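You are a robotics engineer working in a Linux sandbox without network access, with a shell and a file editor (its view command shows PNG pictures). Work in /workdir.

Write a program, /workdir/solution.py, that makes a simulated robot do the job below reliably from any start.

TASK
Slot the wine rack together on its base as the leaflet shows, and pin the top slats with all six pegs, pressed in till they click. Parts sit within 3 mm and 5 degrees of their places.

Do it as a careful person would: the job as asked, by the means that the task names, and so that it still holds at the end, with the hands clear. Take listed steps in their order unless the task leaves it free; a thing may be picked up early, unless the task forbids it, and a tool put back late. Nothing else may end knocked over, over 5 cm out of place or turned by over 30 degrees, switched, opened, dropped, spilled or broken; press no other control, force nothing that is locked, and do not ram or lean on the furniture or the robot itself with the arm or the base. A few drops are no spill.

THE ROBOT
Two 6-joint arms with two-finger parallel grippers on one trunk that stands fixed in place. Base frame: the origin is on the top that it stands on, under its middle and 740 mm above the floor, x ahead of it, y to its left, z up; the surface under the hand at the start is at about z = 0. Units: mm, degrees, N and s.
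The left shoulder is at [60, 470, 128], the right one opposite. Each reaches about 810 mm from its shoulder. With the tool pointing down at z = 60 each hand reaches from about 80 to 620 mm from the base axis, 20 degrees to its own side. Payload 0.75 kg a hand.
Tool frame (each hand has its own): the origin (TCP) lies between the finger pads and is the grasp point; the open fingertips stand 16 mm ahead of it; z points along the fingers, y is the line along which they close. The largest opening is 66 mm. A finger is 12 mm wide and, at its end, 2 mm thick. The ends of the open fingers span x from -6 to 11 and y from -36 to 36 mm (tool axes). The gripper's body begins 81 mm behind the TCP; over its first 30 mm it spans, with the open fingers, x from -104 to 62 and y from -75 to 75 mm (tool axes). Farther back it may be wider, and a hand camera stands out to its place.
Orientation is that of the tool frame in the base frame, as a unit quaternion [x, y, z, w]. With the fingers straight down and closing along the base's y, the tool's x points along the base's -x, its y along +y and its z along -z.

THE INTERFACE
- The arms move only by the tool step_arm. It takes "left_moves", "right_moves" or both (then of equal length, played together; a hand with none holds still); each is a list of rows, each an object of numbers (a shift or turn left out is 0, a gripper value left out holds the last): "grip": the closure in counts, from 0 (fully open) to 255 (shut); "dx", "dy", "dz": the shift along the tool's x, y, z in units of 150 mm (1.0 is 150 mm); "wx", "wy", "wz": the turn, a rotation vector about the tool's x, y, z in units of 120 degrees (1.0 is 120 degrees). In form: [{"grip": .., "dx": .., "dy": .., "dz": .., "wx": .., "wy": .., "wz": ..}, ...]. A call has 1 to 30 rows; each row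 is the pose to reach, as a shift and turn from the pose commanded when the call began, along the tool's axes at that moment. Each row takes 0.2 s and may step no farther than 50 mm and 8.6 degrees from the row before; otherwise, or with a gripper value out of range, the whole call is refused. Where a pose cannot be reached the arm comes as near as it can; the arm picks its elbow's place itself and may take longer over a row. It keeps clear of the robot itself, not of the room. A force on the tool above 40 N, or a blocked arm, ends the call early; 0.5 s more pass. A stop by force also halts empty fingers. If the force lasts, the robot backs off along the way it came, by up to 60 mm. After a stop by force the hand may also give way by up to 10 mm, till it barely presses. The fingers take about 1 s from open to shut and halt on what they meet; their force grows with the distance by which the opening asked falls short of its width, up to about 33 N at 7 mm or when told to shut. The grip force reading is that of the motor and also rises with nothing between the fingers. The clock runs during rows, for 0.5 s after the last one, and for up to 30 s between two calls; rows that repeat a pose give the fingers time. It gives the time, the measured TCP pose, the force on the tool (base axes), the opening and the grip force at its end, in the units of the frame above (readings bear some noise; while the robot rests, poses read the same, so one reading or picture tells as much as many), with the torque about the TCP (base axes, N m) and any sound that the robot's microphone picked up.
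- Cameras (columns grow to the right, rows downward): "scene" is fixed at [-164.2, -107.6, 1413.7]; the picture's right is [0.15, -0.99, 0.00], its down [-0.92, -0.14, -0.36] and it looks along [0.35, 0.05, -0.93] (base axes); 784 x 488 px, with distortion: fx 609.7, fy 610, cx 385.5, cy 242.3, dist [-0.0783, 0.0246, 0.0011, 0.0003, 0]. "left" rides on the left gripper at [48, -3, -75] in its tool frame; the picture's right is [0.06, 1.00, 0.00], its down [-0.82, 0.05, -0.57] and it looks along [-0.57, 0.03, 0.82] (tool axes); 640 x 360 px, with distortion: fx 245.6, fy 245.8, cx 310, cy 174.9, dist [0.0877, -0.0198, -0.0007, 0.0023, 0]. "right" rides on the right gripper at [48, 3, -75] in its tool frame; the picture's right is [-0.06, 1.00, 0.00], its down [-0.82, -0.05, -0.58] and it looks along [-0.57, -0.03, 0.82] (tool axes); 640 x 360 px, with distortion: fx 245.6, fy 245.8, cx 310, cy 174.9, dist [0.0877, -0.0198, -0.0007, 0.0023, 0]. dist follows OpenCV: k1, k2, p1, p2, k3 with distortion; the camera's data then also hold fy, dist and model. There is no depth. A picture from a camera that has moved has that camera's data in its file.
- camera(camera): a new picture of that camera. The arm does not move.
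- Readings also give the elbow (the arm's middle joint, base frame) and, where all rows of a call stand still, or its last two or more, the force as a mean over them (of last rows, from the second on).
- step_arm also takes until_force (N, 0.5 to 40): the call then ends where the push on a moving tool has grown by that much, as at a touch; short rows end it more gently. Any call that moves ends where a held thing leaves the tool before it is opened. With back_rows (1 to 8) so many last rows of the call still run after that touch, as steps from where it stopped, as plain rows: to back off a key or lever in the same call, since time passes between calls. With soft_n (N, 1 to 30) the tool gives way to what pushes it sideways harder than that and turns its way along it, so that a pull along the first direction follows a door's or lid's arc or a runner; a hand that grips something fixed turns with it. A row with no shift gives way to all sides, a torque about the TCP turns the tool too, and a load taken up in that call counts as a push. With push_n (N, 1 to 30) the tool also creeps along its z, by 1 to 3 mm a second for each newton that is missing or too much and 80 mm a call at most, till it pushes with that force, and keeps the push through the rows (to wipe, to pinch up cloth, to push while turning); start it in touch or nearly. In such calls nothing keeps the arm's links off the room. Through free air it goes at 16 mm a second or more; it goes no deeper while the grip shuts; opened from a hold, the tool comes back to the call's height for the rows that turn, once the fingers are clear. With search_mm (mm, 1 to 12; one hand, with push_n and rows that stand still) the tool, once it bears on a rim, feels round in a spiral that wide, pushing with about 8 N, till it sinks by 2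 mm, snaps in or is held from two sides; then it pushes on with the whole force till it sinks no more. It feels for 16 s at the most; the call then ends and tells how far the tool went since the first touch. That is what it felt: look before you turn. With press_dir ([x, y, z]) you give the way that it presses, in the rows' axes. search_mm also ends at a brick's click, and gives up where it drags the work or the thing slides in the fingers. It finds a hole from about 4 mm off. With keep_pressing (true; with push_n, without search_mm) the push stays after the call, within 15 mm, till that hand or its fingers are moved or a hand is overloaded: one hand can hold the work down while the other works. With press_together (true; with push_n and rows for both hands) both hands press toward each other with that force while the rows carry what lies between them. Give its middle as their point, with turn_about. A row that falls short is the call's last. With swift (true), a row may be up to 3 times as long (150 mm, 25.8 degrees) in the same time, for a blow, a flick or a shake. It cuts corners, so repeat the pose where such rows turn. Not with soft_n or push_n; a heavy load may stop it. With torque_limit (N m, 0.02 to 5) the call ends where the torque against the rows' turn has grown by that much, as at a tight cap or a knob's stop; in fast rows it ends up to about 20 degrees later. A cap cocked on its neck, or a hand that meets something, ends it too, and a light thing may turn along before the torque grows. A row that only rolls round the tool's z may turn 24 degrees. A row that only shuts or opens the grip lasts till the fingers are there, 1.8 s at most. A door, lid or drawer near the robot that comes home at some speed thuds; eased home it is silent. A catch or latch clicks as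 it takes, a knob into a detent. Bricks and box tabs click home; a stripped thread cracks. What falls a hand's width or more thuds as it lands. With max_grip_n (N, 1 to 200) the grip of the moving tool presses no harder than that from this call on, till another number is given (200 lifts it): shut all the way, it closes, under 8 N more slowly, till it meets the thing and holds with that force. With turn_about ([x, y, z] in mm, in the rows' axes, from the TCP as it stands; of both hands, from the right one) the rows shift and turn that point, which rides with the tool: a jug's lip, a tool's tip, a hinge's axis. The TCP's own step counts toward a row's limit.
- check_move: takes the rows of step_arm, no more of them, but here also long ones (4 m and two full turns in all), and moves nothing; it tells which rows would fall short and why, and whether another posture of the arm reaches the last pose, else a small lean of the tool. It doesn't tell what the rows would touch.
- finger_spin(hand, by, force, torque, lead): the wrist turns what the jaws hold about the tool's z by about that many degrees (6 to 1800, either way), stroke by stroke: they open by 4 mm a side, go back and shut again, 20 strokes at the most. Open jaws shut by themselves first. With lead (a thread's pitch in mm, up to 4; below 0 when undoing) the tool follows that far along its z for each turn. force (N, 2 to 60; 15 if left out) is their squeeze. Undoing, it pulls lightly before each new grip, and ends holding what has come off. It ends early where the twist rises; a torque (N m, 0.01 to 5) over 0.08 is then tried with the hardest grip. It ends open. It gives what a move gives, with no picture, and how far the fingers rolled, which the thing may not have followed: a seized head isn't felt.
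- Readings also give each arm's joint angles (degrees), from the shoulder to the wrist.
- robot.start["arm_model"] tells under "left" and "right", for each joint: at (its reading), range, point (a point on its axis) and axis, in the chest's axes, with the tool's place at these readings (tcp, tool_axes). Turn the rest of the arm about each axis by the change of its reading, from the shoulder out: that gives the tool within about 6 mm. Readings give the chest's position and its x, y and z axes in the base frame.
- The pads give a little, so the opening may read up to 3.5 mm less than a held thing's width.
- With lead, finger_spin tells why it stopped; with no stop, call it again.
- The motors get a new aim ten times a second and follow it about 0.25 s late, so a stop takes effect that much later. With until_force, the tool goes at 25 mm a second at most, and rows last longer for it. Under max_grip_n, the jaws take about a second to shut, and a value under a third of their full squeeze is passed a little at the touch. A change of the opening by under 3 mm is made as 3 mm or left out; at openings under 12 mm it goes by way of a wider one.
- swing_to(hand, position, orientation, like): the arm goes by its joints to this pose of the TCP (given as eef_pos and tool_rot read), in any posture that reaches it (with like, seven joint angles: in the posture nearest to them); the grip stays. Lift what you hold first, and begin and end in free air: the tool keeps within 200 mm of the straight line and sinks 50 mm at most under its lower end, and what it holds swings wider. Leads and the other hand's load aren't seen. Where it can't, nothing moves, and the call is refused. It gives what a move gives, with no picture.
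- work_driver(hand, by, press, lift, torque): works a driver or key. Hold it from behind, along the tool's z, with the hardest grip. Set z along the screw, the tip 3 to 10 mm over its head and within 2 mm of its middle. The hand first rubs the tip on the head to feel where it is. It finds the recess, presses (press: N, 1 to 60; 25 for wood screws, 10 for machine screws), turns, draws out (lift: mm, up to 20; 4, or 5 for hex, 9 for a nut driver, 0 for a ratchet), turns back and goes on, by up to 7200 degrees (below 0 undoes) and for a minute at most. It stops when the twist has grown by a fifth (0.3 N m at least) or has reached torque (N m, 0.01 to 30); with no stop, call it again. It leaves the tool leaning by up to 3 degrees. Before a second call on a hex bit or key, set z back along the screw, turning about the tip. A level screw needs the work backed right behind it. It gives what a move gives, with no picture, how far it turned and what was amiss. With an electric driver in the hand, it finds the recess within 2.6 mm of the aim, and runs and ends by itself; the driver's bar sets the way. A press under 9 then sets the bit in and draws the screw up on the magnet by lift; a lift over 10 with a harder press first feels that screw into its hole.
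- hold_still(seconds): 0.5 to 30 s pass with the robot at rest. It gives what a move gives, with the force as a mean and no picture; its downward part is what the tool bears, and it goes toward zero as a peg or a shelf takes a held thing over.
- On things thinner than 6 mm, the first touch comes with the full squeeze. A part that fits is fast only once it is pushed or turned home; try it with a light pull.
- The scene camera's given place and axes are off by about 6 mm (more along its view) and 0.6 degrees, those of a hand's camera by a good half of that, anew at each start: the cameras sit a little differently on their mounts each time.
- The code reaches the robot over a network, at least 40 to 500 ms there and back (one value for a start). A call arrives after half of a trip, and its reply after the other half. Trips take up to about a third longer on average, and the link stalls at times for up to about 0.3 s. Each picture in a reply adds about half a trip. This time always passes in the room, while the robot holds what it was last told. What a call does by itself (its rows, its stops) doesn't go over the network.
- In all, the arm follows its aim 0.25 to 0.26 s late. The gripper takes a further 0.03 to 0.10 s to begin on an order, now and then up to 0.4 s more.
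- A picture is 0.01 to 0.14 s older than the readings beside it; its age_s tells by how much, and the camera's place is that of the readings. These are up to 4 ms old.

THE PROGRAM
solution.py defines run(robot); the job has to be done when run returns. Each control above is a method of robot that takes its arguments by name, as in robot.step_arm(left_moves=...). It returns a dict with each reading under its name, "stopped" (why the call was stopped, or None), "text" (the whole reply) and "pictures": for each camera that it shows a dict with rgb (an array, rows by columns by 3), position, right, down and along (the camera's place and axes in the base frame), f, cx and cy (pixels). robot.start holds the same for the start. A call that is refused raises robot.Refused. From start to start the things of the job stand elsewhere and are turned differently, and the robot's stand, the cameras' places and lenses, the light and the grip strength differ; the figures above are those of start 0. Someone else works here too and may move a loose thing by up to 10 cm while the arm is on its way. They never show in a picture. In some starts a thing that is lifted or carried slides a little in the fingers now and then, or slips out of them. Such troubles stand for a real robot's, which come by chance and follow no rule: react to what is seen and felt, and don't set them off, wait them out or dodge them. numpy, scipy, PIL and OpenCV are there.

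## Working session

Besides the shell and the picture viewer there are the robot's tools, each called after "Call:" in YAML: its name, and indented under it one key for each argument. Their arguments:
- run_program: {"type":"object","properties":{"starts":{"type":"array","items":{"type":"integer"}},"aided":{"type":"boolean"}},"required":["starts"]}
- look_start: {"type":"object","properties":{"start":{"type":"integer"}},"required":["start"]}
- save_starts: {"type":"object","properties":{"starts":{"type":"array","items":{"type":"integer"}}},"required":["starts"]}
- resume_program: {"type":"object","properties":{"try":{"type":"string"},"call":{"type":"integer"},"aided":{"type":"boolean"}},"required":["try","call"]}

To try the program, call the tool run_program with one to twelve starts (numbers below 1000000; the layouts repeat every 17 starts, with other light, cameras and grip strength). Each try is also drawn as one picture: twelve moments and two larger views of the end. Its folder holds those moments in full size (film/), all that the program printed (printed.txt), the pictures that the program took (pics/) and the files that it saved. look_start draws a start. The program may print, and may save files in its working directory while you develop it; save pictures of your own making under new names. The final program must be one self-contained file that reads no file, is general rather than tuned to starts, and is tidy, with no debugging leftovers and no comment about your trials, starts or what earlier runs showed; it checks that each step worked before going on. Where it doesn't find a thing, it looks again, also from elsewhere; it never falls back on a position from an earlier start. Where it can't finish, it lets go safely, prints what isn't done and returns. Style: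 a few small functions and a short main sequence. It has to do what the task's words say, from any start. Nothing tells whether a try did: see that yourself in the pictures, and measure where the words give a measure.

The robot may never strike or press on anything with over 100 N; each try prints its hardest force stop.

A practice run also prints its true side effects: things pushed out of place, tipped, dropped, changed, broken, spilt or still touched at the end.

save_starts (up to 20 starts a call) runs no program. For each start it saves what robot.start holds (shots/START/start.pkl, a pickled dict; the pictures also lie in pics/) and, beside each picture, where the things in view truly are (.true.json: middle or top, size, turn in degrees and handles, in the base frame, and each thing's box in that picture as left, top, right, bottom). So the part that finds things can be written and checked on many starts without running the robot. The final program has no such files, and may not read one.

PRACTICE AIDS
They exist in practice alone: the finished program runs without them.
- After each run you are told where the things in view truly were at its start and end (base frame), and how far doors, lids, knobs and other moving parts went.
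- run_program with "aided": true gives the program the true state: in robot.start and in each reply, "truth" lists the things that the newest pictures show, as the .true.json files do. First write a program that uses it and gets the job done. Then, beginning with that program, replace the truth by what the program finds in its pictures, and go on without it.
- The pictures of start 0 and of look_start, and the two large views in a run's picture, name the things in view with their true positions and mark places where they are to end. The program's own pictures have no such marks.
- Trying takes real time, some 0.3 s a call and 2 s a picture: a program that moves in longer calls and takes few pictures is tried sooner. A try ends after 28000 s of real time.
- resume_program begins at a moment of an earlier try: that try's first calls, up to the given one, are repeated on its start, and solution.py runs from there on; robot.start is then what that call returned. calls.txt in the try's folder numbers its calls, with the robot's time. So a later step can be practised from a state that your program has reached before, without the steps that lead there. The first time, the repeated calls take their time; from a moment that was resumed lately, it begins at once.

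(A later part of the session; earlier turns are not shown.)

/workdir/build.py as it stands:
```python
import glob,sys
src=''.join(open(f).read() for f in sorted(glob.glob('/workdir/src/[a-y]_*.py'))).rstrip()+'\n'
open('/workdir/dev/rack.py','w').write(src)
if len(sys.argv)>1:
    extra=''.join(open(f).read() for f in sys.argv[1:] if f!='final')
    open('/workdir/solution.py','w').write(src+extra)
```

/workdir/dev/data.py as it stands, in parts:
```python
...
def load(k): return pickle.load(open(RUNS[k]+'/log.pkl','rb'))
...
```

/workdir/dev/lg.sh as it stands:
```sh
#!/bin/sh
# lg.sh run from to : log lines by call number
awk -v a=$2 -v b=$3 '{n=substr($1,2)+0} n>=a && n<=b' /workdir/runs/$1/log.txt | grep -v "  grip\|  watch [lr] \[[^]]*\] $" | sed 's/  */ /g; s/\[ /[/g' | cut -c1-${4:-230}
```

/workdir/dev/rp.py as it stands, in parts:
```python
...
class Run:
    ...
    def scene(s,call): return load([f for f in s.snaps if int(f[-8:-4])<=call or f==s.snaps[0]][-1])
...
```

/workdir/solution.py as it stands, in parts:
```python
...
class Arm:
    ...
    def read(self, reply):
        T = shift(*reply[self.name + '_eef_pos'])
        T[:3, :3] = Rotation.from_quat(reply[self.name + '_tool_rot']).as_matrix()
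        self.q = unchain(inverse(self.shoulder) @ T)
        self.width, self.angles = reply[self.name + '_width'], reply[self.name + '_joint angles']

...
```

Call:
run_program:
  starts: [137,138,139,140,141,142,143,144,145,146,147,148]

```text
start 137: the program ran to its end; ended at 1448 s after 839 calls; force stops 0; side effects: none; picture: runs/039_start137/film.png
truly, at the start (base frame, mm): wine rack base middle [370.0, 142.0, 18.0], turned -88.0 degrees; scalloped rail middle [236.0, 435.0, 28.0], turned -90.0 degrees; scalloped rail middle [275.0, 420.0, 28.0], turned -90.0 degrees; notched side board middle [149.0, -32.0, 38.0], turned -84.0 degrees; notched side board middle [237.0, -75.0, 38.0], turned -79.0 degrees; scalloped rail middle [432.0, 405.0, 28.0], turned 101.0 degrees; scalloped rail middle [346.0, 416.0, 28.0], turned -76.0 degrees; drilled side board middle [331.0, -76.0, 38.0], turned -98.0 degrees; drilled side board middle [398.0, -96.0, 38.0], turned -104.0 degrees; top slat middle [177.0, 273.0, 6.0], turned -84.0 degrees; top slat middle [512.0, 491.0, 6.0], turned 87.0 degrees; top slat middle [336.0, -287.0, 6.0], turned 167.0 degrees; oak peg middle [245.0, 222.0, 6.0], turned -153.0 degrees; oak peg middle [628.0, 50.0, 6.0], turned -124.0 degrees; oak peg middle [507.0, 27.0, 6.0], turned 80.0 degrees; oak peg middle [610.0, 6.0, 6.0], turned -56.0 degrees
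truly, at the end (base frame, mm): wine rack base middle [370.0, 142.0, 18.0], turned -88.0 degrees; scalloped rail middle [427.0, 145.0, 148.0], turned 92.0 degrees; scalloped rail middle [311.0, 141.0, 148.0], turned 92.0 degrees; notched side board middle [366.0, 248.0, 98.0], turned 2.0 degrees; notched side board middle [372.0, 38.0, 98.0], turned 2.0 degrees; scalloped rail middle [311.0, 141.0, 48.0], turned 92.0 degrees; scalloped rail middle [427.0, 144.0, 48.0], turned -88.0 degrees; drilled side board middle [366.0, 248.0, 198.0], turned 2.0 degrees; drilled side board middle [371.0, 38.0, 198.0], turned -178.0 degrees; top slat middle [424.0, 145.0, 239.0], turned 91.0 degrees; top slat middle [312.0, 141.0, 239.0], turned 91.0 degrees; top slat middle [369.0, 143.0, 239.0], turned 91.0 degrees; oak peg middle [422.0, 250.0, 238.0], turned 92.0 degrees; oak peg middle [371.0, 39.0, 238.0], turned -161.0 degrees; oak peg middle [366.0, 248.0, 238.0], turned 82.0 degrees; oak peg middle [310.0, 246.0, 238.0], turned 67.0 degrees
[241] Trying again, as the arm was stopped in row 8 (left hand): the held thing left the tool; the commanded pose is now the measured
[401] Trying again, as the arm was stopped in row 8 (left hand): the held thing left the tool; the commanded pose is now the measured
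[839] The rack is built and pinned.
calls 839 clock 1446.9 cpu 73
home n2 d3 n4 d5 r6 r7 r8 r9 s10 s11 s12 p14 p15 p16 p17 p18 p19

start 138: the program ran to its end; ended at 1428 s after 741 calls; force stops 0; side effects: none; picture: runs/039_start138/film.png
truly, at the start (base frame, mm): wine rack base middle [360.0, 68.0, 18.0], turned -98.0 degrees; scalloped rail middle [104.0, 320.0, 28.0], turned -168.0 degrees; scalloped rail middle [270.0, 395.0, 28.0], turned -94.0 degrees; notched side board middle [193.0, -167.0, 38.0], turned -99.0 degrees; notched side board middle [281.0, -167.0, 38.0], turned -95.0 degrees; scalloped rail middle [337.0, 386.0, 28.0], turned -94.0 degrees; scalloped rail middle [418.0, 417.0, 28.0], turned 104.0 degrees; drilled side board middle [347.0, -156.0, 38.0], turned -97.0 degrees; drilled side board middle [400.0, -160.0, 38.0], turned -90.0 degrees; top slat middle [121.0, 142.0, 6.0], turned -111.0 degrees; top slat middle [502.0, 390.0, 6.0], turned -93.0 degrees; top slat middle [337.0, -394.0, 6.0], turned 133.0 degrees; oak peg middle [480.0, -307.0, 6.0], turned 78.0 degrees; oak peg middle [557.0, -211.0, 6.0], turned 95.0 degrees; oak peg middle [491.0, -32.0, 6.0], turned 160.0 degrees; oak peg middle [513.0, 122.0, 6.0], turned 25.0 degrees
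truly, at the end (base frame, mm): wine rack base middle [360.0, 68.0, 18.0], turned -98.0 degrees; scalloped rail middle [417.0, 59.0, 148.0], turned -98.0 degrees; scalloped rail middle [302.0, 75.0, 148.0], turned -98.0 degrees; notched side board middle [374.0, 172.0, 98.0], turned -8.0 degrees; notched side board middle [345.0, -37.0, 98.0], turned -8.0 degrees; scalloped rail middle [417.0, 60.0, 48.0], turned 82.0 degrees; scalloped rail middle [302.0, 76.0, 48.0], turned 82.0 degrees; drilled side board middle [373.0, 171.0, 198.0], turned 172.0 degrees; drilled side board middle [345.0, -37.0, 198.0], turned 172.0 degrees; top slat middle [358.0, 67.0, 239.0], turned -98.0 degrees; top slat middle [303.0, 75.0, 239.0], turned -98.0 degrees; top slat middle [414.0, 60.0, 239.0], turned 82.0 degrees; oak peg middle [289.0, -29.0, 238.0], turned -100.0 degrees; oak peg middle [373.0, 171.0, 238.0], turned 66.0 degrees; oak peg middle [317.0, 179.0, 238.0], turned -114.0 degrees; oak peg middle [428.0, 164.0, 238.0], turned 117.0 degrees
[191] Trying again, as the arm was stopped in row 8 (left hand): the held thing left the tool; the commanded pose is now the measured
[741] The rack is built and pinned.
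calls 741 clock 1426.9 cpu 76
home n2 d3 d4 n5 r6 r7 r8 r9 s10 s11 s12 p14 p15 p16 p17 p18 p19

start 139: the program ran to its end; ended at 1310 s after 732 calls; force stops 0; side effects: none; picture: runs/039_start139/film.png
truly, at the start (base frame, mm): wine rack base middle [382.0, -26.0, 18.0], turned 103.0 degrees; scalloped rail middle [237.0, 272.0, 28.0], turned -90.0 degrees; scalloped rail middle [304.0, 253.0, 28.0], turned 106.0 degrees; notched side board middle [132.0, -228.0, 38.0], turned -69.0 degrees; notched side board middle [244.0, -227.0, 38.0], turned -93.0 degrees; scalloped rail middle [142.0, 269.0, 28.0], turned -102.0 degrees; scalloped rail middle [398.0, 361.0, 28.0], turned -96.0 degrees; drilled side board middle [345.0, -260.0, 38.0], turned -90.0 degrees; drilled side board middle [400.0, -260.0, 38.0], turned -90.0 degrees; top slat middle [158.0, 4.0, 6.0], turned 129.0 degrees; top slat middle [479.0, 309.0, 6.0], turned -81.0 degrees; top slat middle [287.0, -491.0, 6.0], turned -144.0 degrees; oak peg middle [554.0, -390.0, 6.0], turned -27.0 degrees; oak peg middle [601.0, -392.0, 6.0], turned -2.0 degrees; oak peg middle [581.0, 4.0, 6.0], turned 50.0 degrees; oak peg middle [525.0, -84.0, 6.0], turned -90.0 degrees
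truly, at the end (base frame, mm): wine rack base middle [382.0, -26.0, 18.0], turned 103.0 degrees; scalloped rail middle [324.0, -38.0, 148.0], turned -77.0 degrees; scalloped rail middle [438.0, -12.0, 48.0], turned -77.0 degrees; notched side board middle [357.0, 77.0, 98.0], turned 13.0 degrees; notched side board middle [405.0, -128.0, 98.0], turned -167.0 degrees; scalloped rail middle [437.0, -12.0, 148.0], turned 103.0 degrees; scalloped rail middle [325.0, -39.0, 48.0], turned -77.0 degrees; drilled side board middle [356.0, 77.0, 198.0], turned -167.0 degrees; drilled side board middle [404.0, -127.0, 198.0], turned -167.0 degrees; top slat middle [325.0, -37.0, 239.0], turned 103.0 degrees; top slat middle [435.0, -12.0, 239.0], turned -77.0 degrees; top slat middle [380.0, -25.0, 239.0], turned 103.0 degrees; oak peg middle [356.0, 78.0, 238.0], turned -124.0 degrees; oak peg middle [458.0, -115.0, 239.0], turned -137.0 degrees; oak peg middle [349.0, -140.0, 238.0], turned -112.0 degrees; oak peg middle [302.0, 65.0, 238.0], turned -167.0 degrees
[68] Trying again, as the arm was stopped in row 17 (right hand): the held thing left the tool; the commanded pose is now the measur
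[732] The rack is built and pinned.
calls 732 clock 1308.2 cpu 54
home n2 d3 d4 n5 r6 r7 r8 r9 s10 s11 s12 p14 p15 p16 p17 p18 p19

start 140: the program ran to its end; ended at 1430 s after 803 calls; force stops 0; side effects: none; picture: runs/039_start140/film.png
truly, at the start (base frame, mm): wine rack base middle [357.0, 5.0, 18.0], turned -94.0 degrees; scalloped rail middle [188.0, 327.0, 28.0], turned -92.0 degrees; scalloped rail middle [514.0, 320.0, 28.0], turned 92.0 degrees; notched side board middle [107.0, -198.0, 38.0], turned -75.0 degrees; notched side board middle [237.0, -240.0, 38.0], turned -117.0 degrees; scalloped rail middle [283.0, 277.0, 28.0], turned -76.0 degrees; scalloped rail middle [380.0, 274.0, 28.0], turned -93.0 degrees; drilled side board middle [357.0, -229.0, 38.0], turned -83.0 degrees; drilled side board middle [403.0, -244.0, 38.0], turned -88.0 degrees; top slat middle [207.0, 44.0, 6.0], turned -89.0 degrees; top slat middle [432.0, 281.0, 6.0], turned -91.0 degrees; top slat middle [293.0, -410.0, 6.0], turned -164.0 degrees; oak peg middle [554.0, -274.0, 6.0], turned 83.0 degrees; oak peg middle [617.0, -398.0, 6.0], turned -47.0 degrees; oak peg middle [578.0, -126.0, 6.0], turned -121.0 degrees; oak peg middle [578.0, -16.0, 6.0], turned -19.0 degrees
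truly, at the end (base frame, mm): wine rack base middle [357.0, 5.0, 18.0], turned -94.0 degrees; scalloped rail middle [414.0, 1.0, 148.0], turned 86.0 degrees; scalloped rail middle [299.0, 9.0, 48.0], turned 86.0 degrees; notched side board middle [363.0, 110.0, 98.0], turned -4.0 degrees; notched side board middle [350.0, -100.0, 98.0], turned 176.0 degrees; scalloped rail middle [298.0, 9.0, 148.0], turned -94.0 degrees; scalloped rail middle [415.0, 1.0, 48.0], turned -94.0 degrees; drilled side board middle [349.0, -99.0, 198.0], turned 176.0 degrees; drilled side board middle [363.0, 111.0, 198.0], turned -4.0 degrees; top slat middle [356.0, 6.0, 239.0], turned -94.0 degrees; top slat middle [300.0, 10.0, 239.0], turned -94.0 degrees; top slat middle [411.0, 2.0, 239.0], turned 86.0 degrees; oak peg middle [307.0, 114.0, 238.0], turned -154.0 degrees; oak peg middle [363.0, 111.0, 238.0], turned 100.0 degrees; oak peg middle [418.0, 107.0, 238.0], turned 105.0 degrees; oak peg middle [405.0, -103.0, 239.0], turned -142.0 degrees
[803] The rack is built and pinned.
calls 803 clock 1428.6 cpu 56
home n2 d3 d4 n5 r6 r7 r8 r9 s10 s11 s12 p14 p15 p16 p17 p18 p19

start 141: the program ran to its end; ended at 1346 s after 738 calls; force stops 0; side effects: none; picture: runs/039_start141/film.png
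truly, at the start (base frame, mm): wine rack base middle [407.0, 116.0, 18.0], turned 96.0 degrees; scalloped rail middle [217.0, 340.0, 28.0], turned -106.0 degrees; scalloped rail middle [322.0, 421.0, 28.0], turned -95.0 degrees; notched side board middle [254.0, -159.0, 38.0], turned -90.0 degrees; notched side board middle [290.0, -160.0, 38.0], turned -90.0 degrees; scalloped rail middle [492.0, 395.0, 28.0], turned 87.0 degrees; scalloped rail middle [373.0, 428.0, 28.0], turned -89.0 degrees; drilled side board middle [340.0, -179.0, 38.0], turned -78.0 degrees; drilled side board middle [399.0, -175.0, 38.0], turned -94.0 degrees; top slat middle [114.0, 35.0, 6.0], turned -93.0 degrees; top slat middle [432.0, 407.0, 6.0], turned -91.0 degrees; top slat middle [529.0, -366.0, 6.0], turned -17.0 degrees; oak peg middle [586.0, -105.0, 6.0], turned -101.0 degrees; oak peg middle [569.0, -37.0, 6.0], turned -46.0 degrees; oak peg middle [613.0, 44.0, 6.0], turned 172.0 degrees; oak peg middle [563.0, 87.0, 6.0], turned -51.0 degrees
truly, at the end (base frame, mm): wine rack base middle [407.0, 116.0, 18.0], turned 96.0 degrees; scalloped rail middle [464.0, 123.0, 148.0], turned 96.0 degrees; scalloped rail middle [349.0, 111.0, 148.0], turned -84.0 degrees; notched side board middle [395.0, 221.0, 98.0], turned 6.0 degrees; notched side board middle [418.0, 12.0, 98.0], turned -174.0 degrees; scalloped rail middle [349.0, 110.0, 48.0], turned 96.0 degrees; scalloped rail middle [465.0, 122.0, 48.0], turned -84.0 degrees; drilled side board middle [395.0, 221.0, 198.0], turned 6.0 degrees; drilled side board middle [417.0, 13.0, 198.0], turned -174.0 degrees; top slat middle [461.0, 123.0, 239.0], turned -84.0 degrees; top slat middle [350.0, 111.0, 239.0],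 turned -84.0 degrees; top slat middle [406.0, 117.0, 239.0], turned 96.0 degrees; oak peg middle [339.0, 216.0, 238.0], turned 109.0 degrees; oak peg middle [450.0, 227.0, 238.0], turned 98.0 degrees; oak peg middle [417.0, 13.0, 239.0], turned -123.0 degrees; oak peg middle [395.0, 221.0, 238.0], turned 111.0 degrees
[738] The rack is built and pinned.
calls 738 clock 1344.4 cpu 53
home n2 d3 d4 n5 r6 r7 r8 r9 s10 s11 s12 p14 p15 p16 p17 p18 p19

start 142: the program ran to its end; ended at 1449 s after 852 calls; force stops 0; side effects: none; picture: runs/039_start142/film.png
truly, at the start (base frame, mm): wine rack base middle [345.0, 6.0, 18.0], turned -174.0 degrees; scalloped rail middle [335.0, 265.0, 28.0], turned 84.0 degrees; scalloped rail middle [257.0, 297.0, 28.0], turned 85.0 degrees; notched side board middle [246.0, -251.0, 38.0], turned -81.0 degrees; notched side board middle [290.0, -260.0, 38.0], turned -90.0 degrees; scalloped rail middle [495.0, 157.0, 28.0], turned 90.0 degrees; scalloped rail middle [384.0, 254.0, 28.0], turned -88.0 degrees; drilled side board middle [343.0, -272.0, 38.0], turned -85.0 degrees; drilled side board middle [417.0, -250.0, 38.0], turned -95.0 degrees; top slat middle [145.0, -20.0, 6.0], turned 77.0 degrees; top slat middle [440.0, 280.0, 6.0], turned -90.0 degrees; top slat middle [364.0, -398.0, 6.0], turned -2.0 degrees; oak peg middle [297.0, -127.0, 6.0], turned -166.0 degrees; oak peg middle [656.0, -195.0, 6.0], turned 31.0 degrees; oak peg middle [62.0, -160.0, 6.0], turned -102.0 degrees; oak peg middle [434.0, -465.0, 6.0], turned -78.0 degrees
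truly, at the end (base frame, mm): wine rack base middle [346.0, 6.0, 18.0], turned -175.0 degrees; scalloped rail middle [350.0, -51.0, 148.0], turned -175.0 degrees; scalloped rail middle [351.0, -51.0, 48.0], turned 5.0 degrees; notched side board middle [241.0, -3.0, 98.0], turned 95.0 degrees; notched side board middle [450.0, 17.0, 98.0], turned -85.0 degrees; scalloped rail middle [340.0, 64.0, 48.0], turned -175.0 degrees; scalloped rail middle [339.0, 65.0, 148.0], turned -175.0 degrees; drilled side board middle [449.0, 17.0, 198.0], turned -84.0 degrees; drilled side board middle [240.0, -3.0, 198.0], turned -85.0 degrees; top slat middle [344.0, 7.0, 239.0], turned -175.0 degrees; top slat middle [339.0, 63.0, 239.0], turned 5.0 degrees; top slat middle [350.0, -49.0, 239.0], turned -175.0 degrees; oak peg middle [245.0, -58.0, 238.0], turned -83.0 degrees; oak peg middle [444.0, 73.0, 238.0], turned -117.0 degrees; oak peg middle [235.0, 53.0, 238.0], turned -84.0 degrees; oak peg middle [240.0, -3.0, 239.0], turned -87.0 degrees
[102] Trying again, as the arm was stopped in row 6 (left hand): the held thing left the tool; the commanded pose is now the measured
[427] Trying again, as out of reach of the right arm
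[632] Trying again, as out of reach of the right arm
[852] The rack is built and pinned.
calls 852 clock 1448.6 cpu 64
home d2 n3 d4 n5 r6 r7 r8 r9 s10 s11 s12 p14 p15 p16 p17 p18 p19

start 143: the program ran to its end; ended at 1325 s after 790 calls; force stops 0; side effects: none; picture: runs/039_start143/film.png
truly, at the start (base frame, mm): wine rack base middle [371.0, 27.0, 18.0], turned -89.0 degrees; scalloped rail middle [217.0, 382.0, 28.0], turned -95.0 degrees; scalloped rail middle [290.0, 286.0, 28.0], turned -83.0 degrees; notched side board middle [226.0, -192.0, 38.0], turned -85.0 degrees; notched side board middle [294.0, -198.0, 38.0], turned -91.0 degrees; scalloped rail middle [360.0, 348.0, 28.0], turned 93.0 degrees; scalloped rail middle [166.0, 119.0, 28.0], turned 91.0 degrees; drilled side board middle [360.0, -225.0, 38.0], turned -88.0 degrees; drilled side board middle [404.0, -211.0, 38.0], turned -86.0 degrees; top slat middle [220.0, 82.0, 6.0], turned -90.0 degrees; top slat middle [442.0, 328.0, 6.0], turned -93.0 degrees; top slat middle [376.0, -365.0, 6.0], turned -1.0 degrees; oak peg middle [176.0, -216.0, 6.0], turned 68.0 degrees; oak peg middle [122.0, -68.0, 6.0], turned -52.0 degrees; oak peg middle [464.0, -425.0, 6.0], turned 17.0 degrees; oak peg middle [242.0, -463.0, 6.0], turned 147.0 degrees
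truly, at the end (base frame, mm): wine rack base middle [408.0, 2.0, 18.0], turned -89.0 degrees; scalloped rail middle [465.0, 3.0, 148.0], turned 91.0 degrees; scalloped rail middle [465.0, 3.0, 48.0], turned 91.0 degrees; notched side board middle [405.0, 107.0, 98.0], turned 1.0 degrees; notched side board middle [409.0, -103.0, 98.0], turned -179.0 degrees; scalloped rail middle [349.0, 0.0, 48.0], turned 91.0 degrees; scalloped rail middle [349.0, 0.0, 148.0], turned 91.0 degrees; drilled side board middle [404.0, 107.0, 198.0], turned 1.0 degrees; drilled side board middle [409.0, -103.0, 198.0], turned -179.0 degrees; top slat middle [462.0, 4.0, 239.0], turned -88.0 degrees; top slat middle [350.0, 1.0, 239.0], turned -89.0 degrees; top slat middle [406.0, 2.0, 239.0], turned -89.0 degrees; oak peg middle [409.0, -103.0, 239.0], turned -77.0 degrees; oak peg middle [348.0, 106.0, 238.0], turned 75.0 degrees; oak peg middle [353.0, -104.0, 238.0], turned -104.0 degrees; oak peg middle [404.0, 107.0, 239.0], turned 110.0 degrees
[44] Trying again, as something has been moved
[403] Trying again, as out of reach of the left arm
[790] The rack is built and pinned.
calls 790 clock 1324.7 cpu 64
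home n2 n3 d4 d5 r6 r7 r8 r9 s10 s11 s12 p14 p15 p16 p17 p18 p19

start 144: the program ran to its end; ended at 1427 s after 726 calls; force stops 0; side effects: none; picture: runs/039_start144/film.png
truly, at the start (base frame, mm): wine rack base middle [350.0, 145.0, 18.0], turned 3.0 degrees; scalloped rail middle [205.0, 489.0, 28.0], turned -111.0 degrees; scalloped rail middle [294.0, 387.0, 28.0], turned -85.0 degrees; notched side board middle [147.0, -48.0, 38.0], turned -88.0 degrees; notched side board middle [292.0, -75.0, 38.0], turned -90.0 degrees; scalloped rail middle [516.0, 275.0, 28.0], turned 93.0 degrees; scalloped rail middle [376.0, 438.0, 28.0], turned -82.0 degrees; drilled side board middle [334.0, -105.0, 38.0], turned -92.0 degrees; drilled side board middle [383.0, -105.0, 38.0], turned -85.0 degrees; top slat middle [115.0, 220.0, 6.0], turned 80.0 degrees; top slat middle [462.0, 430.0, 6.0], turned -89.0 degrees; top slat middle [350.0, -255.0, 6.0], turned 0.0 degrees; oak peg middle [205.0, -39.0, 6.0], turned -152.0 degrees; oak peg middle [536.0, 40.0, 6.0], turned 154.0 degrees; oak peg middle [525.0, -292.0, 6.0], turned -64.0 degrees; oak peg middle [350.0, -362.0, 6.0], turned -81.0 degrees
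truly, at the end (base frame, mm): wine rack base middle [350.0, 145.0, 18.0], turned 3.0 degrees; scalloped rail middle [352.0, 87.0, 148.0], turned 3.0 degrees; scalloped rail middle [346.0, 203.0, 148.0], turned 3.0 degrees; notched side board middle [244.0, 140.0, 98.0], turned -87.0 degrees; notched side board middle [454.0, 151.0, 98.0], turned -87.0 degrees; scalloped rail middle [346.0, 203.0, 48.0], turned -177.0 degrees; scalloped rail middle [353.0, 87.0, 48.0], turned 3.0 degrees; drilled side board middle [453.0, 152.0, 198.0], turned -87.0 degrees; drilled side board middle [244.0, 139.0, 198.0], turned -87.0 degrees; top slat middle [352.0, 90.0, 239.0], turned 3.0 degrees; top slat middle [345.0, 201.0, 239.0], turned 3.0 degrees; top slat middle [348.0, 146.0, 239.0], turned -177.0 degrees; oak peg middle [244.0, 139.0, 238.0], turned -91.0 degrees; oak peg middle [247.0, 84.0, 238.0], turned 90.0 degrees; oak peg middle [241.0, 195.0, 238.0], turned -128.0 degrees; oak peg middle [456.0, 96.0, 239.0], turned -100.0 degrees
[726] The rack is built and pinned.
calls 726 clock 1425.0 cpu 53
home n2 n3 d4 d5 r6 r7 r8 r9 s10 s11 s12 p14 p15 p16 p17 p18 p19

start 145: the program ran to its end; ended at 1194 s after 764 calls; force stops 0; side effects: none; picture: runs/039_start145/film.png
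truly, at the start (base frame, mm): wine rack base middle [360.0, 69.0, 18.0], turned -91.0 degrees; scalloped rail middle [149.0, 186.0, 28.0], turned -84.0 degrees; scalloped rail middle [267.0, 368.0, 28.0], turned -94.0 degrees; notched side board middle [130.0, -60.0, 38.0], turned -107.0 degrees; notched side board middle [221.0, -156.0, 38.0], turned -90.0 degrees; scalloped rail middle [349.0, 327.0, 28.0], turned -90.0 degrees; scalloped rail middle [516.0, 259.0, 28.0], turned -85.0 degrees; drilled side board middle [340.0, -147.0, 38.0], turned -99.0 degrees; drilled side board middle [409.0, -148.0, 38.0], turned -86.0 degrees; top slat middle [223.0, 84.0, 6.0], turned -93.0 degrees; top slat middle [420.0, 414.0, 6.0], turned -81.0 degrees; top slat middle [267.0, -313.0, 6.0], turned -174.0 degrees; oak peg middle [327.0, -398.0, 6.0], turned -11.0 degrees; oak peg middle [565.0, -99.0, 7.0], turned 167.0 degrees; oak peg middle [717.0, -79.0, 6.0], turned -105.0 degrees; oak peg middle [541.0, -144.0, 6.0], turned -123.0 degrees
truly, at the end (base frame, mm): wine rack base middle [359.0, 69.0, 18.0], turned -91.0 degrees; scalloped rail middle [300.0, 71.0, 148.0], turned -91.0 degrees; scalloped rail middle [416.0, 68.0, 148.0], turned 89.0 degrees; notched side board middle [361.0, 175.0, 98.0], turned -1.0 degrees; notched side board middle [357.0, -36.0, 98.0], turned -1.0 degrees; scalloped rail middle [417.0, 68.0, 48.0], turned -91.0 degrees; scalloped rail middle [301.0, 71.0, 48.0], turned -91.0 degrees; drilled side board middle [360.0, 175.0, 198.0], turned -1.0 degrees; drilled side board middle [356.0, -36.0, 198.0], turned 179.0 degrees; top slat middle [358.0, 70.0, 239.0], turned 89.0 degrees; top slat middle [302.0, 71.0, 239.0],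 turned 89.0 degrees; top slat middle [414.0, 69.0, 239.0], turned 89.0 degrees; oak peg middle [300.0, -34.0, 238.0], turned -75.0 degrees; oak peg middle [416.0, 173.0, 238.0], turned 26.0 degrees; oak peg middle [304.0, 176.0, 238.0], turned 92.0 degrees; oak peg middle [360.0, 175.0, 238.0], turned 103.0 degrees
[764] The rack is built and pinned.
calls 764 clock 1193.8 cpu 58
home n2 d3 d4 n5 r6 r7 r8 r9 s10 s11 s12 p14 p15 p16 p17 p18 p19

start 146: the program ran to its end; ended at 1866 s after 915 calls; force stops 0; side effects: none; picture: runs/039_start146/film.png
truly, at the start (base frame, mm): wine rack base middle [360.0, -10.0, 18.0], turned -90.0 degrees; scalloped rail middle [134.0, 267.0, 28.0], turned 72.0 degrees; scalloped rail middle [276.0, 273.0, 28.0], turned -85.0 degrees; notched side board middle [229.0, -290.0, 38.0], turned -73.0 degrees; notched side board middle [291.0, -290.0, 38.0], turned -95.0 degrees; scalloped rail middle [344.0, 264.0, 28.0], turned -87.0 degrees; scalloped rail middle [402.0, 298.0, 28.0], turned -85.0 degrees; drilled side board middle [338.0, -249.0, 38.0], turned -91.0 degrees; drilled side board middle [383.0, -230.0, 38.0], turned -84.0 degrees; top slat middle [192.0, -57.0, 6.0], turned -93.0 degrees; top slat middle [458.0, 304.0, 6.0], turned -90.0 degrees; top slat middle [471.0, -502.0, 6.0], turned 118.0 degrees; oak peg middle [516.0, -132.0, 6.0], turned -77.0 degrees; oak peg middle [527.0, 89.0, 6.0], turned -40.0 degrees; oak peg middle [519.0, 18.0, 6.0], turned -119.0 degrees; oak peg middle [599.0, -83.0, 6.0], turned -89.0 degrees
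truly, at the end (base frame, mm): wine rack base middle [360.0, -10.0, 18.0], turned -90.0 degrees; scalloped rail middle [417.0, -10.0, 148.0], turned 90.0 degrees; scalloped rail middle [301.0, -9.0, 148.0], turned 90.0 degrees; notched side board middle [359.0, -114.0, 98.0], turned 180.0 degrees; notched side board middle [359.0, 96.0, 98.0], turned 180.0 degrees; scalloped rail middle [417.0, -10.0, 48.0], turned 90.0 degrees; scalloped rail middle [301.0, -10.0, 48.0], turned -90.0 degrees; drilled side board middle [358.0, -115.0, 198.0], turned 180.0 degrees; drilled side board middle [358.0, 96.0, 198.0], turned 180.0 degrees; top slat middle [358.0, -10.0, 239.0], turned 90.0 degrees; top slat middle [414.0, -10.0, 239.0], turned -90.0 degrees; top slat middle [303.0, -9.0, 239.0], turned -90.0 degrees; oak peg middle [302.0, -115.0, 238.0], turned -75.0 degrees; oak peg middle [414.0, 96.0, 239.0], turned 102.0 degrees; oak peg middle [302.0, 96.0, 238.0], turned 96.0 degrees; oak peg middle [358.0, 96.0, 238.0], turned 25.0 degrees
[285] Trying again, as the arm was stopped in row 8 (left hand): the held thing left the tool; the commanded pose is now the measured
[567] Trying again, as the slat has not stayed in its place
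[915] The rack is built and pinned.
calls 915 clock 1864.2 cpu 99
home n2 d3 d4 n5 r6 r7 r8 r9 s10 s11 s12 p14 p15 p16 p17 p18 p19

start 147: the program ran to its end; ended at 1329 s after 707 calls; force stops 0; side effects: none; picture: runs/039_start147/film.png
truly, at the start (base frame, mm): wine rack base middle [320.0, 66.0, 18.0], turned -100.0 degrees; scalloped rail middle [245.0, 341.0, 28.0], turned -97.0 degrees; scalloped rail middle [332.0, 375.0, 28.0], turned -89.0 degrees; notched side board middle [258.0, -170.0, 38.0], turned -90.0 degrees; notched side board middle [298.0, -162.0, 38.0], turned -91.0 degrees; scalloped rail middle [189.0, 248.0, 28.0], turned 89.0 degrees; scalloped rail middle [397.0, 409.0, 28.0], turned -87.0 degrees; drilled side board middle [348.0, -170.0, 38.0], turned -95.0 degrees; drilled side board middle [412.0, -184.0, 38.0], turned -82.0 degrees; top slat middle [114.0, 155.0, 6.0], turned -91.0 degrees; top slat middle [486.0, 484.0, 6.0], turned 102.0 degrees; top slat middle [405.0, -373.0, 6.0], turned -4.0 degrees; oak peg middle [552.0, -21.0, 6.0], turned -36.0 degrees; oak peg middle [607.0, -165.0, 6.0], turned -17.0 degrees; oak peg middle [142.0, -197.0, 6.0], turned -57.0 degrees; oak peg middle [140.0, -125.0, 6.0], turned 163.0 degrees
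truly, at the end (base frame, mm): wine rack base middle [320.0, 66.0, 18.0], turned -100.0 degrees; scalloped rail middle [262.0, 75.0, 148.0], turned -99.0 degrees; scalloped rail middle [377.0, 56.0, 48.0], turned -99.0 degrees; notched side board middle [337.0, 169.0, 98.0], turned -9.0 degrees; notched side board middle [302.0, -38.0, 98.0], turned 171.0 degrees; scalloped rail middle [376.0, 56.0, 148.0], turned -99.0 degrees; scalloped rail middle [262.0, 75.0, 48.0], turned -99.0 degrees; drilled side board middle [336.0, 169.0, 198.0], turned -9.0 degrees; drilled side board middle [301.0, -38.0, 198.0], turned 170.0 degrees; top slat middle [318.0, 65.0, 239.0], turned 81.0 degrees; top slat middle [263.0, 75.0, 239.0], turned 81.0 degrees; top slat middle [374.0, 57.0, 239.0], turned -99.0 degrees; oak peg middle [246.0, -29.0, 238.0], turned -91.0 degrees; oak peg middle [301.0, -38.0, 238.0], turned -89.0 degrees; oak peg middle [356.0, -48.0, 238.0], turned -56.0 degrees; oak peg middle [280.0, 178.0, 238.0], turned -112.0 degrees
[707] The rack is built and pinned.
calls 707 clock 1326.8 cpu 52
home d2 n3 d4 n5 r6 r7 r8 r9 s10 s11 s12 p14 p15 p16 p17 p18 p19

start 148: the program ran to its end; ended at 1220 s after 748 calls; force stops 0; side effects: none; picture: runs/039_start148/film.png
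truly, at the start (base frame, mm): wine rack base middle [358.0, 103.0, 18.0], turned -95.0 degrees; scalloped rail middle [237.0, 358.0, 28.0], turned -122.0 degrees; scalloped rail middle [122.0, 51.0, 28.0], turned -105.0 degrees; notched side board middle [241.0, -194.0, 38.0], turned -102.0 degrees; notched side board middle [303.0, -147.0, 38.0], turned -95.0 degrees; scalloped rail middle [335.0, 386.0, 28.0], turned -91.0 degrees; scalloped rail middle [388.0, 400.0, 28.0], turned -87.0 degrees; drilled side board middle [353.0, -157.0, 38.0], turned -96.0 degrees; drilled side board middle [400.0, -160.0, 38.0], turned -90.0 degrees; top slat middle [204.0, 66.0, 6.0], turned -93.0 degrees; top slat middle [459.0, 408.0, 6.0], turned -97.0 degrees; top slat middle [423.0, -317.0, 6.0], turned 11.0 degrees; oak peg middle [532.0, 77.0, 6.0], turned -58.0 degrees; oak peg middle [501.0, -43.0, 6.0], turned 17.0 degrees; oak peg middle [457.0, -49.0, 6.0], turned 39.0 degrees; oak peg middle [594.0, 135.0, 6.0], turned 98.0 degrees
truly, at the end (base frame, mm): wine rack base middle [358.0, 103.0, 18.0], turned -95.0 degrees; scalloped rail middle [415.0, 98.0, 148.0], turned -95.0 degrees; scalloped rail middle [300.0, 108.0, 148.0], turned -95.0 degrees; notched side board middle [348.0, -1.0, 98.0], turned -5.0 degrees; notched side board middle [367.0, 208.0, 98.0], turned -5.0 degrees; scalloped rail middle [416.0, 98.0, 48.0], turned -95.0 degrees; scalloped rail middle [300.0, 109.0, 48.0], turned -95.0 degrees; drilled side board middle [366.0, 207.0, 198.0], turned -5.0 degrees; drilled side board middle [347.0, -2.0, 198.0], turned 175.0 degrees; top slat middle [357.0, 103.0, 239.0], turned -95.0 degrees; top slat middle [301.0, 108.0, 239.0], turned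 -95.0 degrees; top slat middle [412.0, 97.0, 239.0], turned -95.0 degrees; oak peg middle [422.0, 202.0, 238.0], turned 112.0 degrees; oak peg middle [347.0, -2.0, 238.0], turned -96.0 degrees; oak peg middle [292.0, 3.0, 238.0], turned -94.0 degrees; oak peg middle [311.0, 213.0, 238.0], turned 116.0 degrees
[748] The rack is built and pinned.
calls 748 clock 1219.5 cpu 56
home n2 d3 n4 d5 r6 r7 r8 r9 s10 s11 s12 p14 p15 p16 p17 p18 p19
```

```bash
cd /workdir; sh dev/lg.sh 039_start142 405 450 170 | grep -v "^.*grip\|watch" | head -50; echo; sh dev/lg.sh 039_start142 615 634 170 | head -30;  echo; sh dev/lg.sh 039_start143 385 404 170 | head -30
```

```text
[405 691s] look r:0.81 l:0.78 | s12 [-0.5 -0.3 -0. ] 0.95/290 ; inhand [-0.4 0.3 -0.8 0.1 -0.2 0.2]
[406 693s] straight r d [0.1 -0.8 -37.7] err [0.4 0.8 0.5] [-0.2 0.1 0. ] F [3.4 8.6 2.7] 
[408 693s] look r:0.80 l:0.78 | s12 [-0.2 -0.1 -0.3] 0.95/257 ; inhand [-0.8 0.4 -0.6 0.1 -0.1 0.1] ; feet [0.2 0.8 16. 0.2 0.4 16.5]
[409 695s] straight r d [-0.3 -0.8 -4.2] err [0.4 0.8 0. ] [0.1 -0.2 -0.2] F [3.5 8.3 3.1] 
[410 696s] straight r d [-0.4 -0.8 -0. ] err [0.2 0.3 -0.3] [0.1 -0.2 -0. ] F [4.3 8.8 2.5] 
[411 698s] straight r d [-0.2 -0.3 -13.2] err [-0.9 -0.4 1.4] [0.3 0.2 0.3] F [3.8 7. 3.7] CONTACT
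[413 698s] look r:0.80 l:0.76 | r7 [-0.1 0.1 0. ] 0.40/28 ; s12 [0.1 0.1 -0. ] 0.92/222 ; inhand [-0.7 0.4 -0.5 0.4 -0.4 0.2] ; feet [-0.7 -0.1 0.1 -0.7 -0.3 -0.3]
[414 700s] straight r d [0. 0. 0.] err [0.2 -0. -0. ] [-0. 0.1 -0. ] F [2. 5.1 4.1] CONTACT
[416 704s] straight r d [-19.1 -2. 44.8] err [0.5 0.4 -5.8] [-0.4 -0.1 0.1] F [-0.8 -2.8 -3.5] 
[418 704s] look r:0.83 l:0.79 | r7 [0.1 -0.1 0. ] 0.43/33 ; feet [-0.7 0. 0.1 -0.7 -0.2 -0.4]
[418 704s] CARRY right s11 [146.3 -19.6 5.9] -> [348.3 7. 239. ] slot cost 7.8 lean 30/30 at [-35.2 0. 20.6] cpu 44
[420 713s] travel l [274.3 443.4 311.2] err [2.2 -0.4 0.1]
[422 720s] travel r [134.9 -71.9 67.5] err [0.8 0.5 2.1]
[424 720s] look r:0.84 s:0.78 | 
[425 723s] straight r d [3.7 18.5 -46.4] err [0.1 -1. 1. ] [0.1 -0.2 0.1] F [-0.1 -5.3 1.1] CONTACT
[427 727s] straight r d [0. 0. 55.] err [-1.2 -0.8 -3. ] [-0.1 0.4 -0. ] F [-0.3 -0.2 -5.1] 
[427 727s] PRINT Trying again, as out of reach of the right arm
[427 727s] RECOVER
[429 729s] travel r [137.6 -55.5 127.8] err [-0.6 -2. -2.2]
[432 738s] travel r [182.9 -165.9 79.4] err [-0.1 3.3 2.1]
[434 738s] look r:0.76 l:0.77 | r7 [-0.1 0. 0. ] 0.32/37 ; s11 [-0.3 -0.3 0. ] 0.98/72 ; inhand [1.8 -0.4 1.2 0.2 -0.2 -0.6]
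[435 740s] straight r d [0.5 -3.1 -50.6] err [1. 0.5 0.6] [0.1 0. 0.1] F [-0.3 0.2 1.6] 
[436 742s] straight r d [-1. -0.5 -7.6] err [-0.3 0.7 0.8] [-0.3 0. 0.1] F [-1.3 1.7 3.4] CONTACT
[437 743s] straight r d [0. 0. 0.] err [0.1 -0.2 0.2] [0.1 -0.1 -0. ] F [-0.6 -2.9 -0.9] CONTACT
[439 746s] straight r d [-15.8 10.6 44.9] err [0.5 -1.1 -1.3] [0.4 -0.2 -0.2] F [0.3 -0.9 -4. ] 
[440 746s] look r:0.84 | s11 [1.5 -0.5 0. ] 0.99/91
[442 753s] travel r [272.3 -438. 310.1] err [-0.9 0.1 -0.5]
[446 754s] look s:0.79 l:0.79 r:0.83 | 
[446 754s] CARRY right s11 [212.8 -189.4 6. ] -> [348.2 7.5 239. ] slot cost 5.3 lean 40/40 at [7.8 -0. 20.3] cpu 46
[448 761s] travel r [240.9 -206.9 64.7] err [1.6 0.9 3.2]
[450 761s] look r:0.83 s:0.79 | 

[615 1041s] travel r [450.1 -44.3 310.6] err [-0.1 -0.8 -0.1]
[618 1048s] look l:0.81 | p14 [-0.3 0.2 0. ] 0.44/26
[619 1050s] straight r d [-0.5 -0.7 -27. ] err [0.4 0.8 0.3] [0.1 -0.1 -0.2] F [5.6 6.6 2.5] 
[620 1052s] bear r 12 err [-2.3 -1.2 -1.4] F [5.6 7.3 12.8] lean 40
[621 1054s] bear r 22 err [-3.8 -3. 2.3] F [4.4 7.1 20.6] lean 40
[622 1055s] TEXT ['heard: snap']
[622 1055s] bear r 25 err [-4.8 -3.9 -2.9] F [3.1 4.8 18.4] lean 40
[623 1057s] bear r 22 err [-4.2 -3.7 -0.3] F [3.5 4.6 16.7] lean 40
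[624 1059s] straight r d [4.2 3.7 40.3] err [0.7 -0.6 -0.8] [-0.3 -0.2 0.1] F [-2.1 -2.5 -1.2] 
[625 1059s] look l:0.78 | p19 [-0.7 -0.7 0.7] 0.28/42
[625 1059s] pressed True
[625 1059s] CARRY right p15 [659.1 -194.1 6.4] -> [238.3 54.4 250. ] slot cost 5.9 lean 50/30 at [-8.8 -0. 41.3] cpu 52
[627 1067s] travel l [271.1 441.7 309.1] err [-0.9 -2.2 -1.9]
[629 1072s] travel r [658. -242.2 55.9] err [1.4 1.4 0.5]
[631 1072s] look r:0.64 s:0.78 | p15 [-0.7 0.1 0. ] 0.42/59 ; p16 [-0.1 -0.2 -0. ] 0.48/58
[632 1075s] straight r d [-0.2 27.7 -36.5] err [2.3 -2.4 6.2] [0.3 -0.1 0.4] F [-6.5 -1.7 1.3] CONTACT
[632 1075s] PRINT Trying again, as out of reach of the right arm
[632 1075s] RECOVER

[385 636s] straight r d [0.2 0.4 -2.9] err [0. -0.5 0.7] [0. -0.1 0.1] F [5.5 4.6 1.9] 
[386 638s] straight r d [-0. 0.5 -14.2] err [-0.9 -0.3 2.1] [-0.1 0.3 -0.4] F [7.9 7.4 3.9] CONTACT
[388 638s] look r:0.73 l:0.86 | s11 [0.8 -0.5 -0.8] 0.89/154 ; inhand [-0.3 0.5 -1.6 0.3 -0.1 0.1] ; feet [-0.5 0.2 -0. -0.5 -0.1 0.1]
[389 640s] straight r d [0. 0. 0.] err [0.1 0. 0.1] [-0.1 0.1 -0. ] F [2.2 0.1 -0.5] CONTACT
[391 643s] straight r d [-0.7 -19.2 44.8] err [-1.6 0.2 0.9] [-0.1 0.1 0.1] F [0.8 -0.1 -2. ] 
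[393 643s] look r:0.67 l:0.87 | feet [-0.2 -0.1 -0.3 -0.2 0.1 -0.3]
[393 643s] CARRY left s12 [222.1 82.9 6. ] -> [466.6 3.1 238.9] slot cost 7.1 lean 40/40 at [37.8 -0. 20.3] cpu 42
[395 650s] travel r [273.5 -438.7 311.2] err [0.5 0.2 0.4]
[398 659s] travel l [221.7 145. 63. ] err [-0.7 -0.2 1.6]
[400 659s] look l:0.86 s:0.71 | r7 [0.2 -0.1 0. ] 0.36/25
[401 661s] straight l d [0.7 -24.5 -42.1] err [-0.7 0.4 0.2] [0.1 -0. -0. ] F [-1.5 3.9 1.5] CONTACT
[403 665s] straight l d [0. 0. 55.] err [1.1 0. -0.6] [-0.1 0.3 -0.5] F [0.3 0.1 -4.4] 
[403 665s] PRINT Trying again, as out of reach of the left arm
[403 665s] RECOVER
```

```bash
cd /workdir && sh dev/lg.sh 039_start146 540 605 210 | head -70
```

```text
[541 1137s] look r:1.00 s:0.85 | 
[542 1140s] straight r d [-6.6 -18.3 -45.8] err [-0.6 0.2 -0.2] [0. 0. 0.] F [0.6 1.4 1.9] CONTACT
[544 1145s] straight r d [0. 0. 55.] err [0.2 0.4 -1.2] [-0.1 0.1 0.2] F [-0.6 0.7 -3.5] 
[546 1153s] travel r [355.1 -16.5 300.3] err [0.5 -0.4 -4.9]
[551 1163s] look r:0.65 l:0.81 | s10 [0.7 0.8 0.3] 0.92/243 ; inhand [0.9 0.7 -0.4 0.2 -0. 0.1]
[552 1166s] straight r d [-2.6 -0.6 -34.8] err [1. 0.8 1.7] [0.1 0.2 0.2] F [6.5 4.9 3. ] 
[554 1166s] look r:0.65 l:0.80 | s10 [0. -0.2 0.1] 0.85/189 ; inhand [0.8 0.6 -0.6 0.2 0.1 0.1] ; feet [0.9 -0.8 17.3 0.9 -1.1 18.4]
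[555 1169s] straight r d [-1. -0.8 -5.8] err [-0.4 0.4 0.8] [-0.1 0.4 0.2] F [5.9 5.4 2.1] 
[556 1172s] straight r d [0.4 -0.4 -14.3] err [-0.2 -0. 2.1] [-0.2 0.1 -0.2] F [5.5 5.8 3. ] CONTACT
[558 1172s] look r:0.73 l:0.80 | s10 [0. 1.9 -0.2] 0.88/152 ; inhand [2.3 0.5 0.5 -0.3 0. -0.2] ; feet [1.9 0.1 0.3 1.9 0.2 0.7]
[559 1177s] wiggle err [-0.4 -1.5 2.5]
[560 1179s] straight r d [0.4 1.5 -2.5] err [0.1 0. 2. ] [-0.1 0.3 -0.1] F [-4.2 -6.4 -0.9] CONTACT
[562 1179s] look r:0.70 l:0.81 | s10 [0.2 -1.2 -0.6] 0.84/154 ; inhand [1.1 0.7 0.4 0.1 -0.3 0.2] ; feet [-0.9 -0.5 0.2 -0.9 -0.8 -0.1]
[563 1182s] straight r d [0. 0. 0.] err [0.1 0.2 0.1] [-0. 0. 0.] F [4.3 3.7 2.5] CONTACT
[565 1186s] straight r d [0. -19.1 44.8] err [-1. -0.3 2. ] [-0.1 -0. -0.1] F [0.4 0.1 -2.5] 
[567 1186s] look r:0.65 l:0.82 | r8 [0. -0.1 0. ] 0.36/90 ; s10 [-0. -1.8 -0.2] 0.93/277 ; feet [-2.4 -0.7 -0.1 -2.4 -0.8 -0.1]
[567 1186s] PRINT Trying again, as the slat has not stayed in its place
[567 1186s] RECOVER
[570 1196s] travel l [267.6 446.1 311.7] err [0.4 -1.3 0.6]
[573 1205s] travel r [263.3 -441.4 309.5] err [0.1 0.6 0.4]
[577 1206s] look s:0.80 l:0.77 r:0.72 | feet [-2.4 -0.5 -0.1 -2.4 -0.8 -0.2]
[577 1206s] CARRY right s10 [354.9 -8. 239.3] -> [360.8 -313.9 6. ] relay cost 9.5 lean 30/30 at [5.2 -0. 20.6] cpu 86
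[579 1214s] travel r [355.7 -33.5 298.9] err [0.9 -1.2 0. ]
[581 1214s] look r:0.77 s:0.79 | r8 [-0.1 -0.2 0. ] 0.41/53 ; r9 [-0.2 -0. -0. ] 0.47/50
[582 1218s] straight r d [-1.1 20.2 -44.5] err [0.8 -0.9 -1. ] [0. 0. -0.3] F [1.4 0.5 2.3] CONTACT
[583 1219s] straight r d [-0.8 0.9 0.5] err [0.3 -0.4 -1. ] [-0.1 -0. -0.3] F [-1.9 -1.9 -0.1] CONTACT
[585 1224s] straight r d [0. 0. 55.] err [0.5 -0.1 -2.7] [-0.1 0.4 0. ] F [-5.6 -7. -5.7] 
[587 1230s] travel r [364.4 -318.4 74.6] err [1.4 -0.1 -0.3]
[587 1230s] watch l [266.1 446.4 315.5] NONE
[589 1230s] look r:0.79 l:0.79 | s10 [-0.5 0.1 -0.7] 1.00/66 ; inhand [-0.1 0.5 -0.1 0.6 0. -0.1]
[590 1234s] straight r d [-0.9 0. -47.8] err [0. -0.2 -0.6] [-0. -0.1 -0.1] F [0.8 0.6 1.8] 
[591 1236s] straight r d [-0. 0.2 -6.4] err [-0. 0.1 1. ] [0.2 -0.1 -0. ] F [0.3 0. 3.4] CONTACT
[592 1237s] straight r d [0. 0. 0.] err [-0.3 -0.4 -0.2] [-0.3 0.1 0. ] F [-2. -0.1 -1.1] CONTACT
[594 1241s] straight r d [9. -16.9 44.8] err [0.1 0.4 -0.3] [0.1 0. 0.1] F [-0.3 0.8 -3.4] 
[595 1241s] look r:0.82 | 
[595 1241s] CARRY right s10 [360.9 -314. 6. ] -> [354.1 -5.9 239. ] slot cost 4.1 lean 30/30 at [5.2 -0. 20.6] cpu 87
[596 1244s] travel r [372.1 -336.1 65.5] err [0.2 -0.5 0.1]
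[598 1244s] look r:0.83 s:0.83 | 
[599 1248s] straight r d [-8.8 17.5 -44.4] err [-0.5 -0.5 0.2] [-0. -0. -0.] F [0.5 -0.5 1.9] CONTACT
[601 1253s] straight r d [0. 0. 55.] err [0.6 -0.6 -0.7] [-0.1 -0. 0.1] F [-0.2 0.4 -4. ] 
[603 1259s] travel r [353. -12.1 309.6] err [-1.4 -1.1 0.2]
```

```bash
cd /workdir && python3 build.py final && wc -l solution.py && python3 - <<'E'
import ast,re,collections,tokenize
src=open('/workdir/solution.py').read();t=ast.parse(src)
names=collections.Counter(re.findall(r'[A-Za-z_]\w*',src))
defs=[n.name for n in ast.walk(t) if isinstance(n,(ast.FunctionDef,ast.ClassDef))]+[x.id for n in t.body if isinstance(n,ast.Assign) for tg in n.targets for x in ast.walk(tg) if isinstance(x,ast.Name)]
print('unused',[d for d in defs if names[d]<2])
print('long',sorted([(n.end_lineno-n.lineno+1,n.name) for n in ast.walk(t) if isinstance(n,ast.FunctionDef)])[-8:])
for n in ast.walk(t):
    if isinstance(n,ast.FunctionDef):
        used={x.id for x in ast.walk(n) if isinstance(x,ast.Name) and isinstance(x.ctx,ast.Load)}
        for v in {x.id for x in ast.walk(n) if isinstance(x,ast.Name) and isinstance(x.ctx,ast.Store)}|{a.arg for a in n.args.args}:
            if v not in used and v not in('_','self'): print('unused local',n.name,v)
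for k in tokenize.generate_tokens(open('/workdir/solution.py').readline):
    if k.type==tokenize.COMMENT: print(k.start[0],k.string)
E
grep -n "open(\|import \|print(\|truth\|pickle\|os\.\|sys\." solution.py; awk 'length>120' solution.py; python3 - <<'E'
import json,glob
z=[]
for f in glob.glob('/workdir/shots/*/pics/*scene.true.json')+glob.glob('/workdir/shots/*/*scene.true.json'):
    d=json.load(open(f));d=d if isinstance(d,list) else d.get('things',d)
    z+=[(f.split('/')[3],t.get('middle',t.get('top'))) for t in d if 'peg' in str(t.get('name')) and 'holder' not in str(t.get('name'))]
print(len(z),max(v[2] for _,v in z) if z else None)
E
```

```text
2317 solution.py
unused []
long [(24, 'chase'), (25, 'build'), (26, 'update'), (27, 'find_missing'), (27, 'landings'), (35, 'route'), (36, 'press'), (47, 'seat')]
unused local free_spots scene
unused local pushes scene
unused local posture_at picture
unused local camera q
30 # ---------------------------------------------------------------- poses
92 # ---------------------------------------------------------------- shapes
93 # An edge sample is a row of: point, tangent, the normals of its two faces, length.
244 # The leaflet is known by its dark drawing of the rack from above.
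249 # ---------------------------------------------------------------- arms
256 # A joint comes to rest SAG beyond its command, and friction holds it back by STICK. Both have a fixed part
257 # and a part for each 100 mm of the lever by which the hand's weight acts on the joint.
260 # N m for a degree
410 # ---------------------------------------------------------------- seeing
516 # burnt out, it may be wood or table
700 # ---------------------------------------------------------------- finding parts on the table
1176 # ---------------------------------------------------------------- keeping clear
1330 # ---------------------------------------------------------------- choosing grasps
1435 # ---------------------------------------------------------------- the rack
1446 # a peg that stands less proud has its tip in the board
1454 # Where each kind of part bears on what lies under it, and where it bears the next ones.
1706 # ---------------------------------------------------------------- moving and looking
1897 # ---------------------------------------------------------------- the steps of the job
1899 # Places to look from, for the left arm: x, y, z, heading, lean and spin. The right arm mirrors them.
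5:import contextlib
6:import copy
8:import cv2
9:import numpy as np
10:from scipy.sparse.csgraph import dijkstra
11:from scipy.spatial import ConvexHull
12:from scipy.spatial.transform import Rotation
1495:    """Looks whether a peg that is lost, or seems to lean beside a hole, in truth stands in that hole."""
2279:            print('Trying again, as', trouble)
2313:        print('Giving up, as', trouble)
2317:    print('Not in place: ' + ', '.join(undone) if undone else 'The rack is built and pinned.')Traceback (most recent call last):
  File "<stdin>", line 6, in <module>
  File "<stdin>", line 6, in <genexpr>
TypeError: 'NoneType' object is not subscriptable
```

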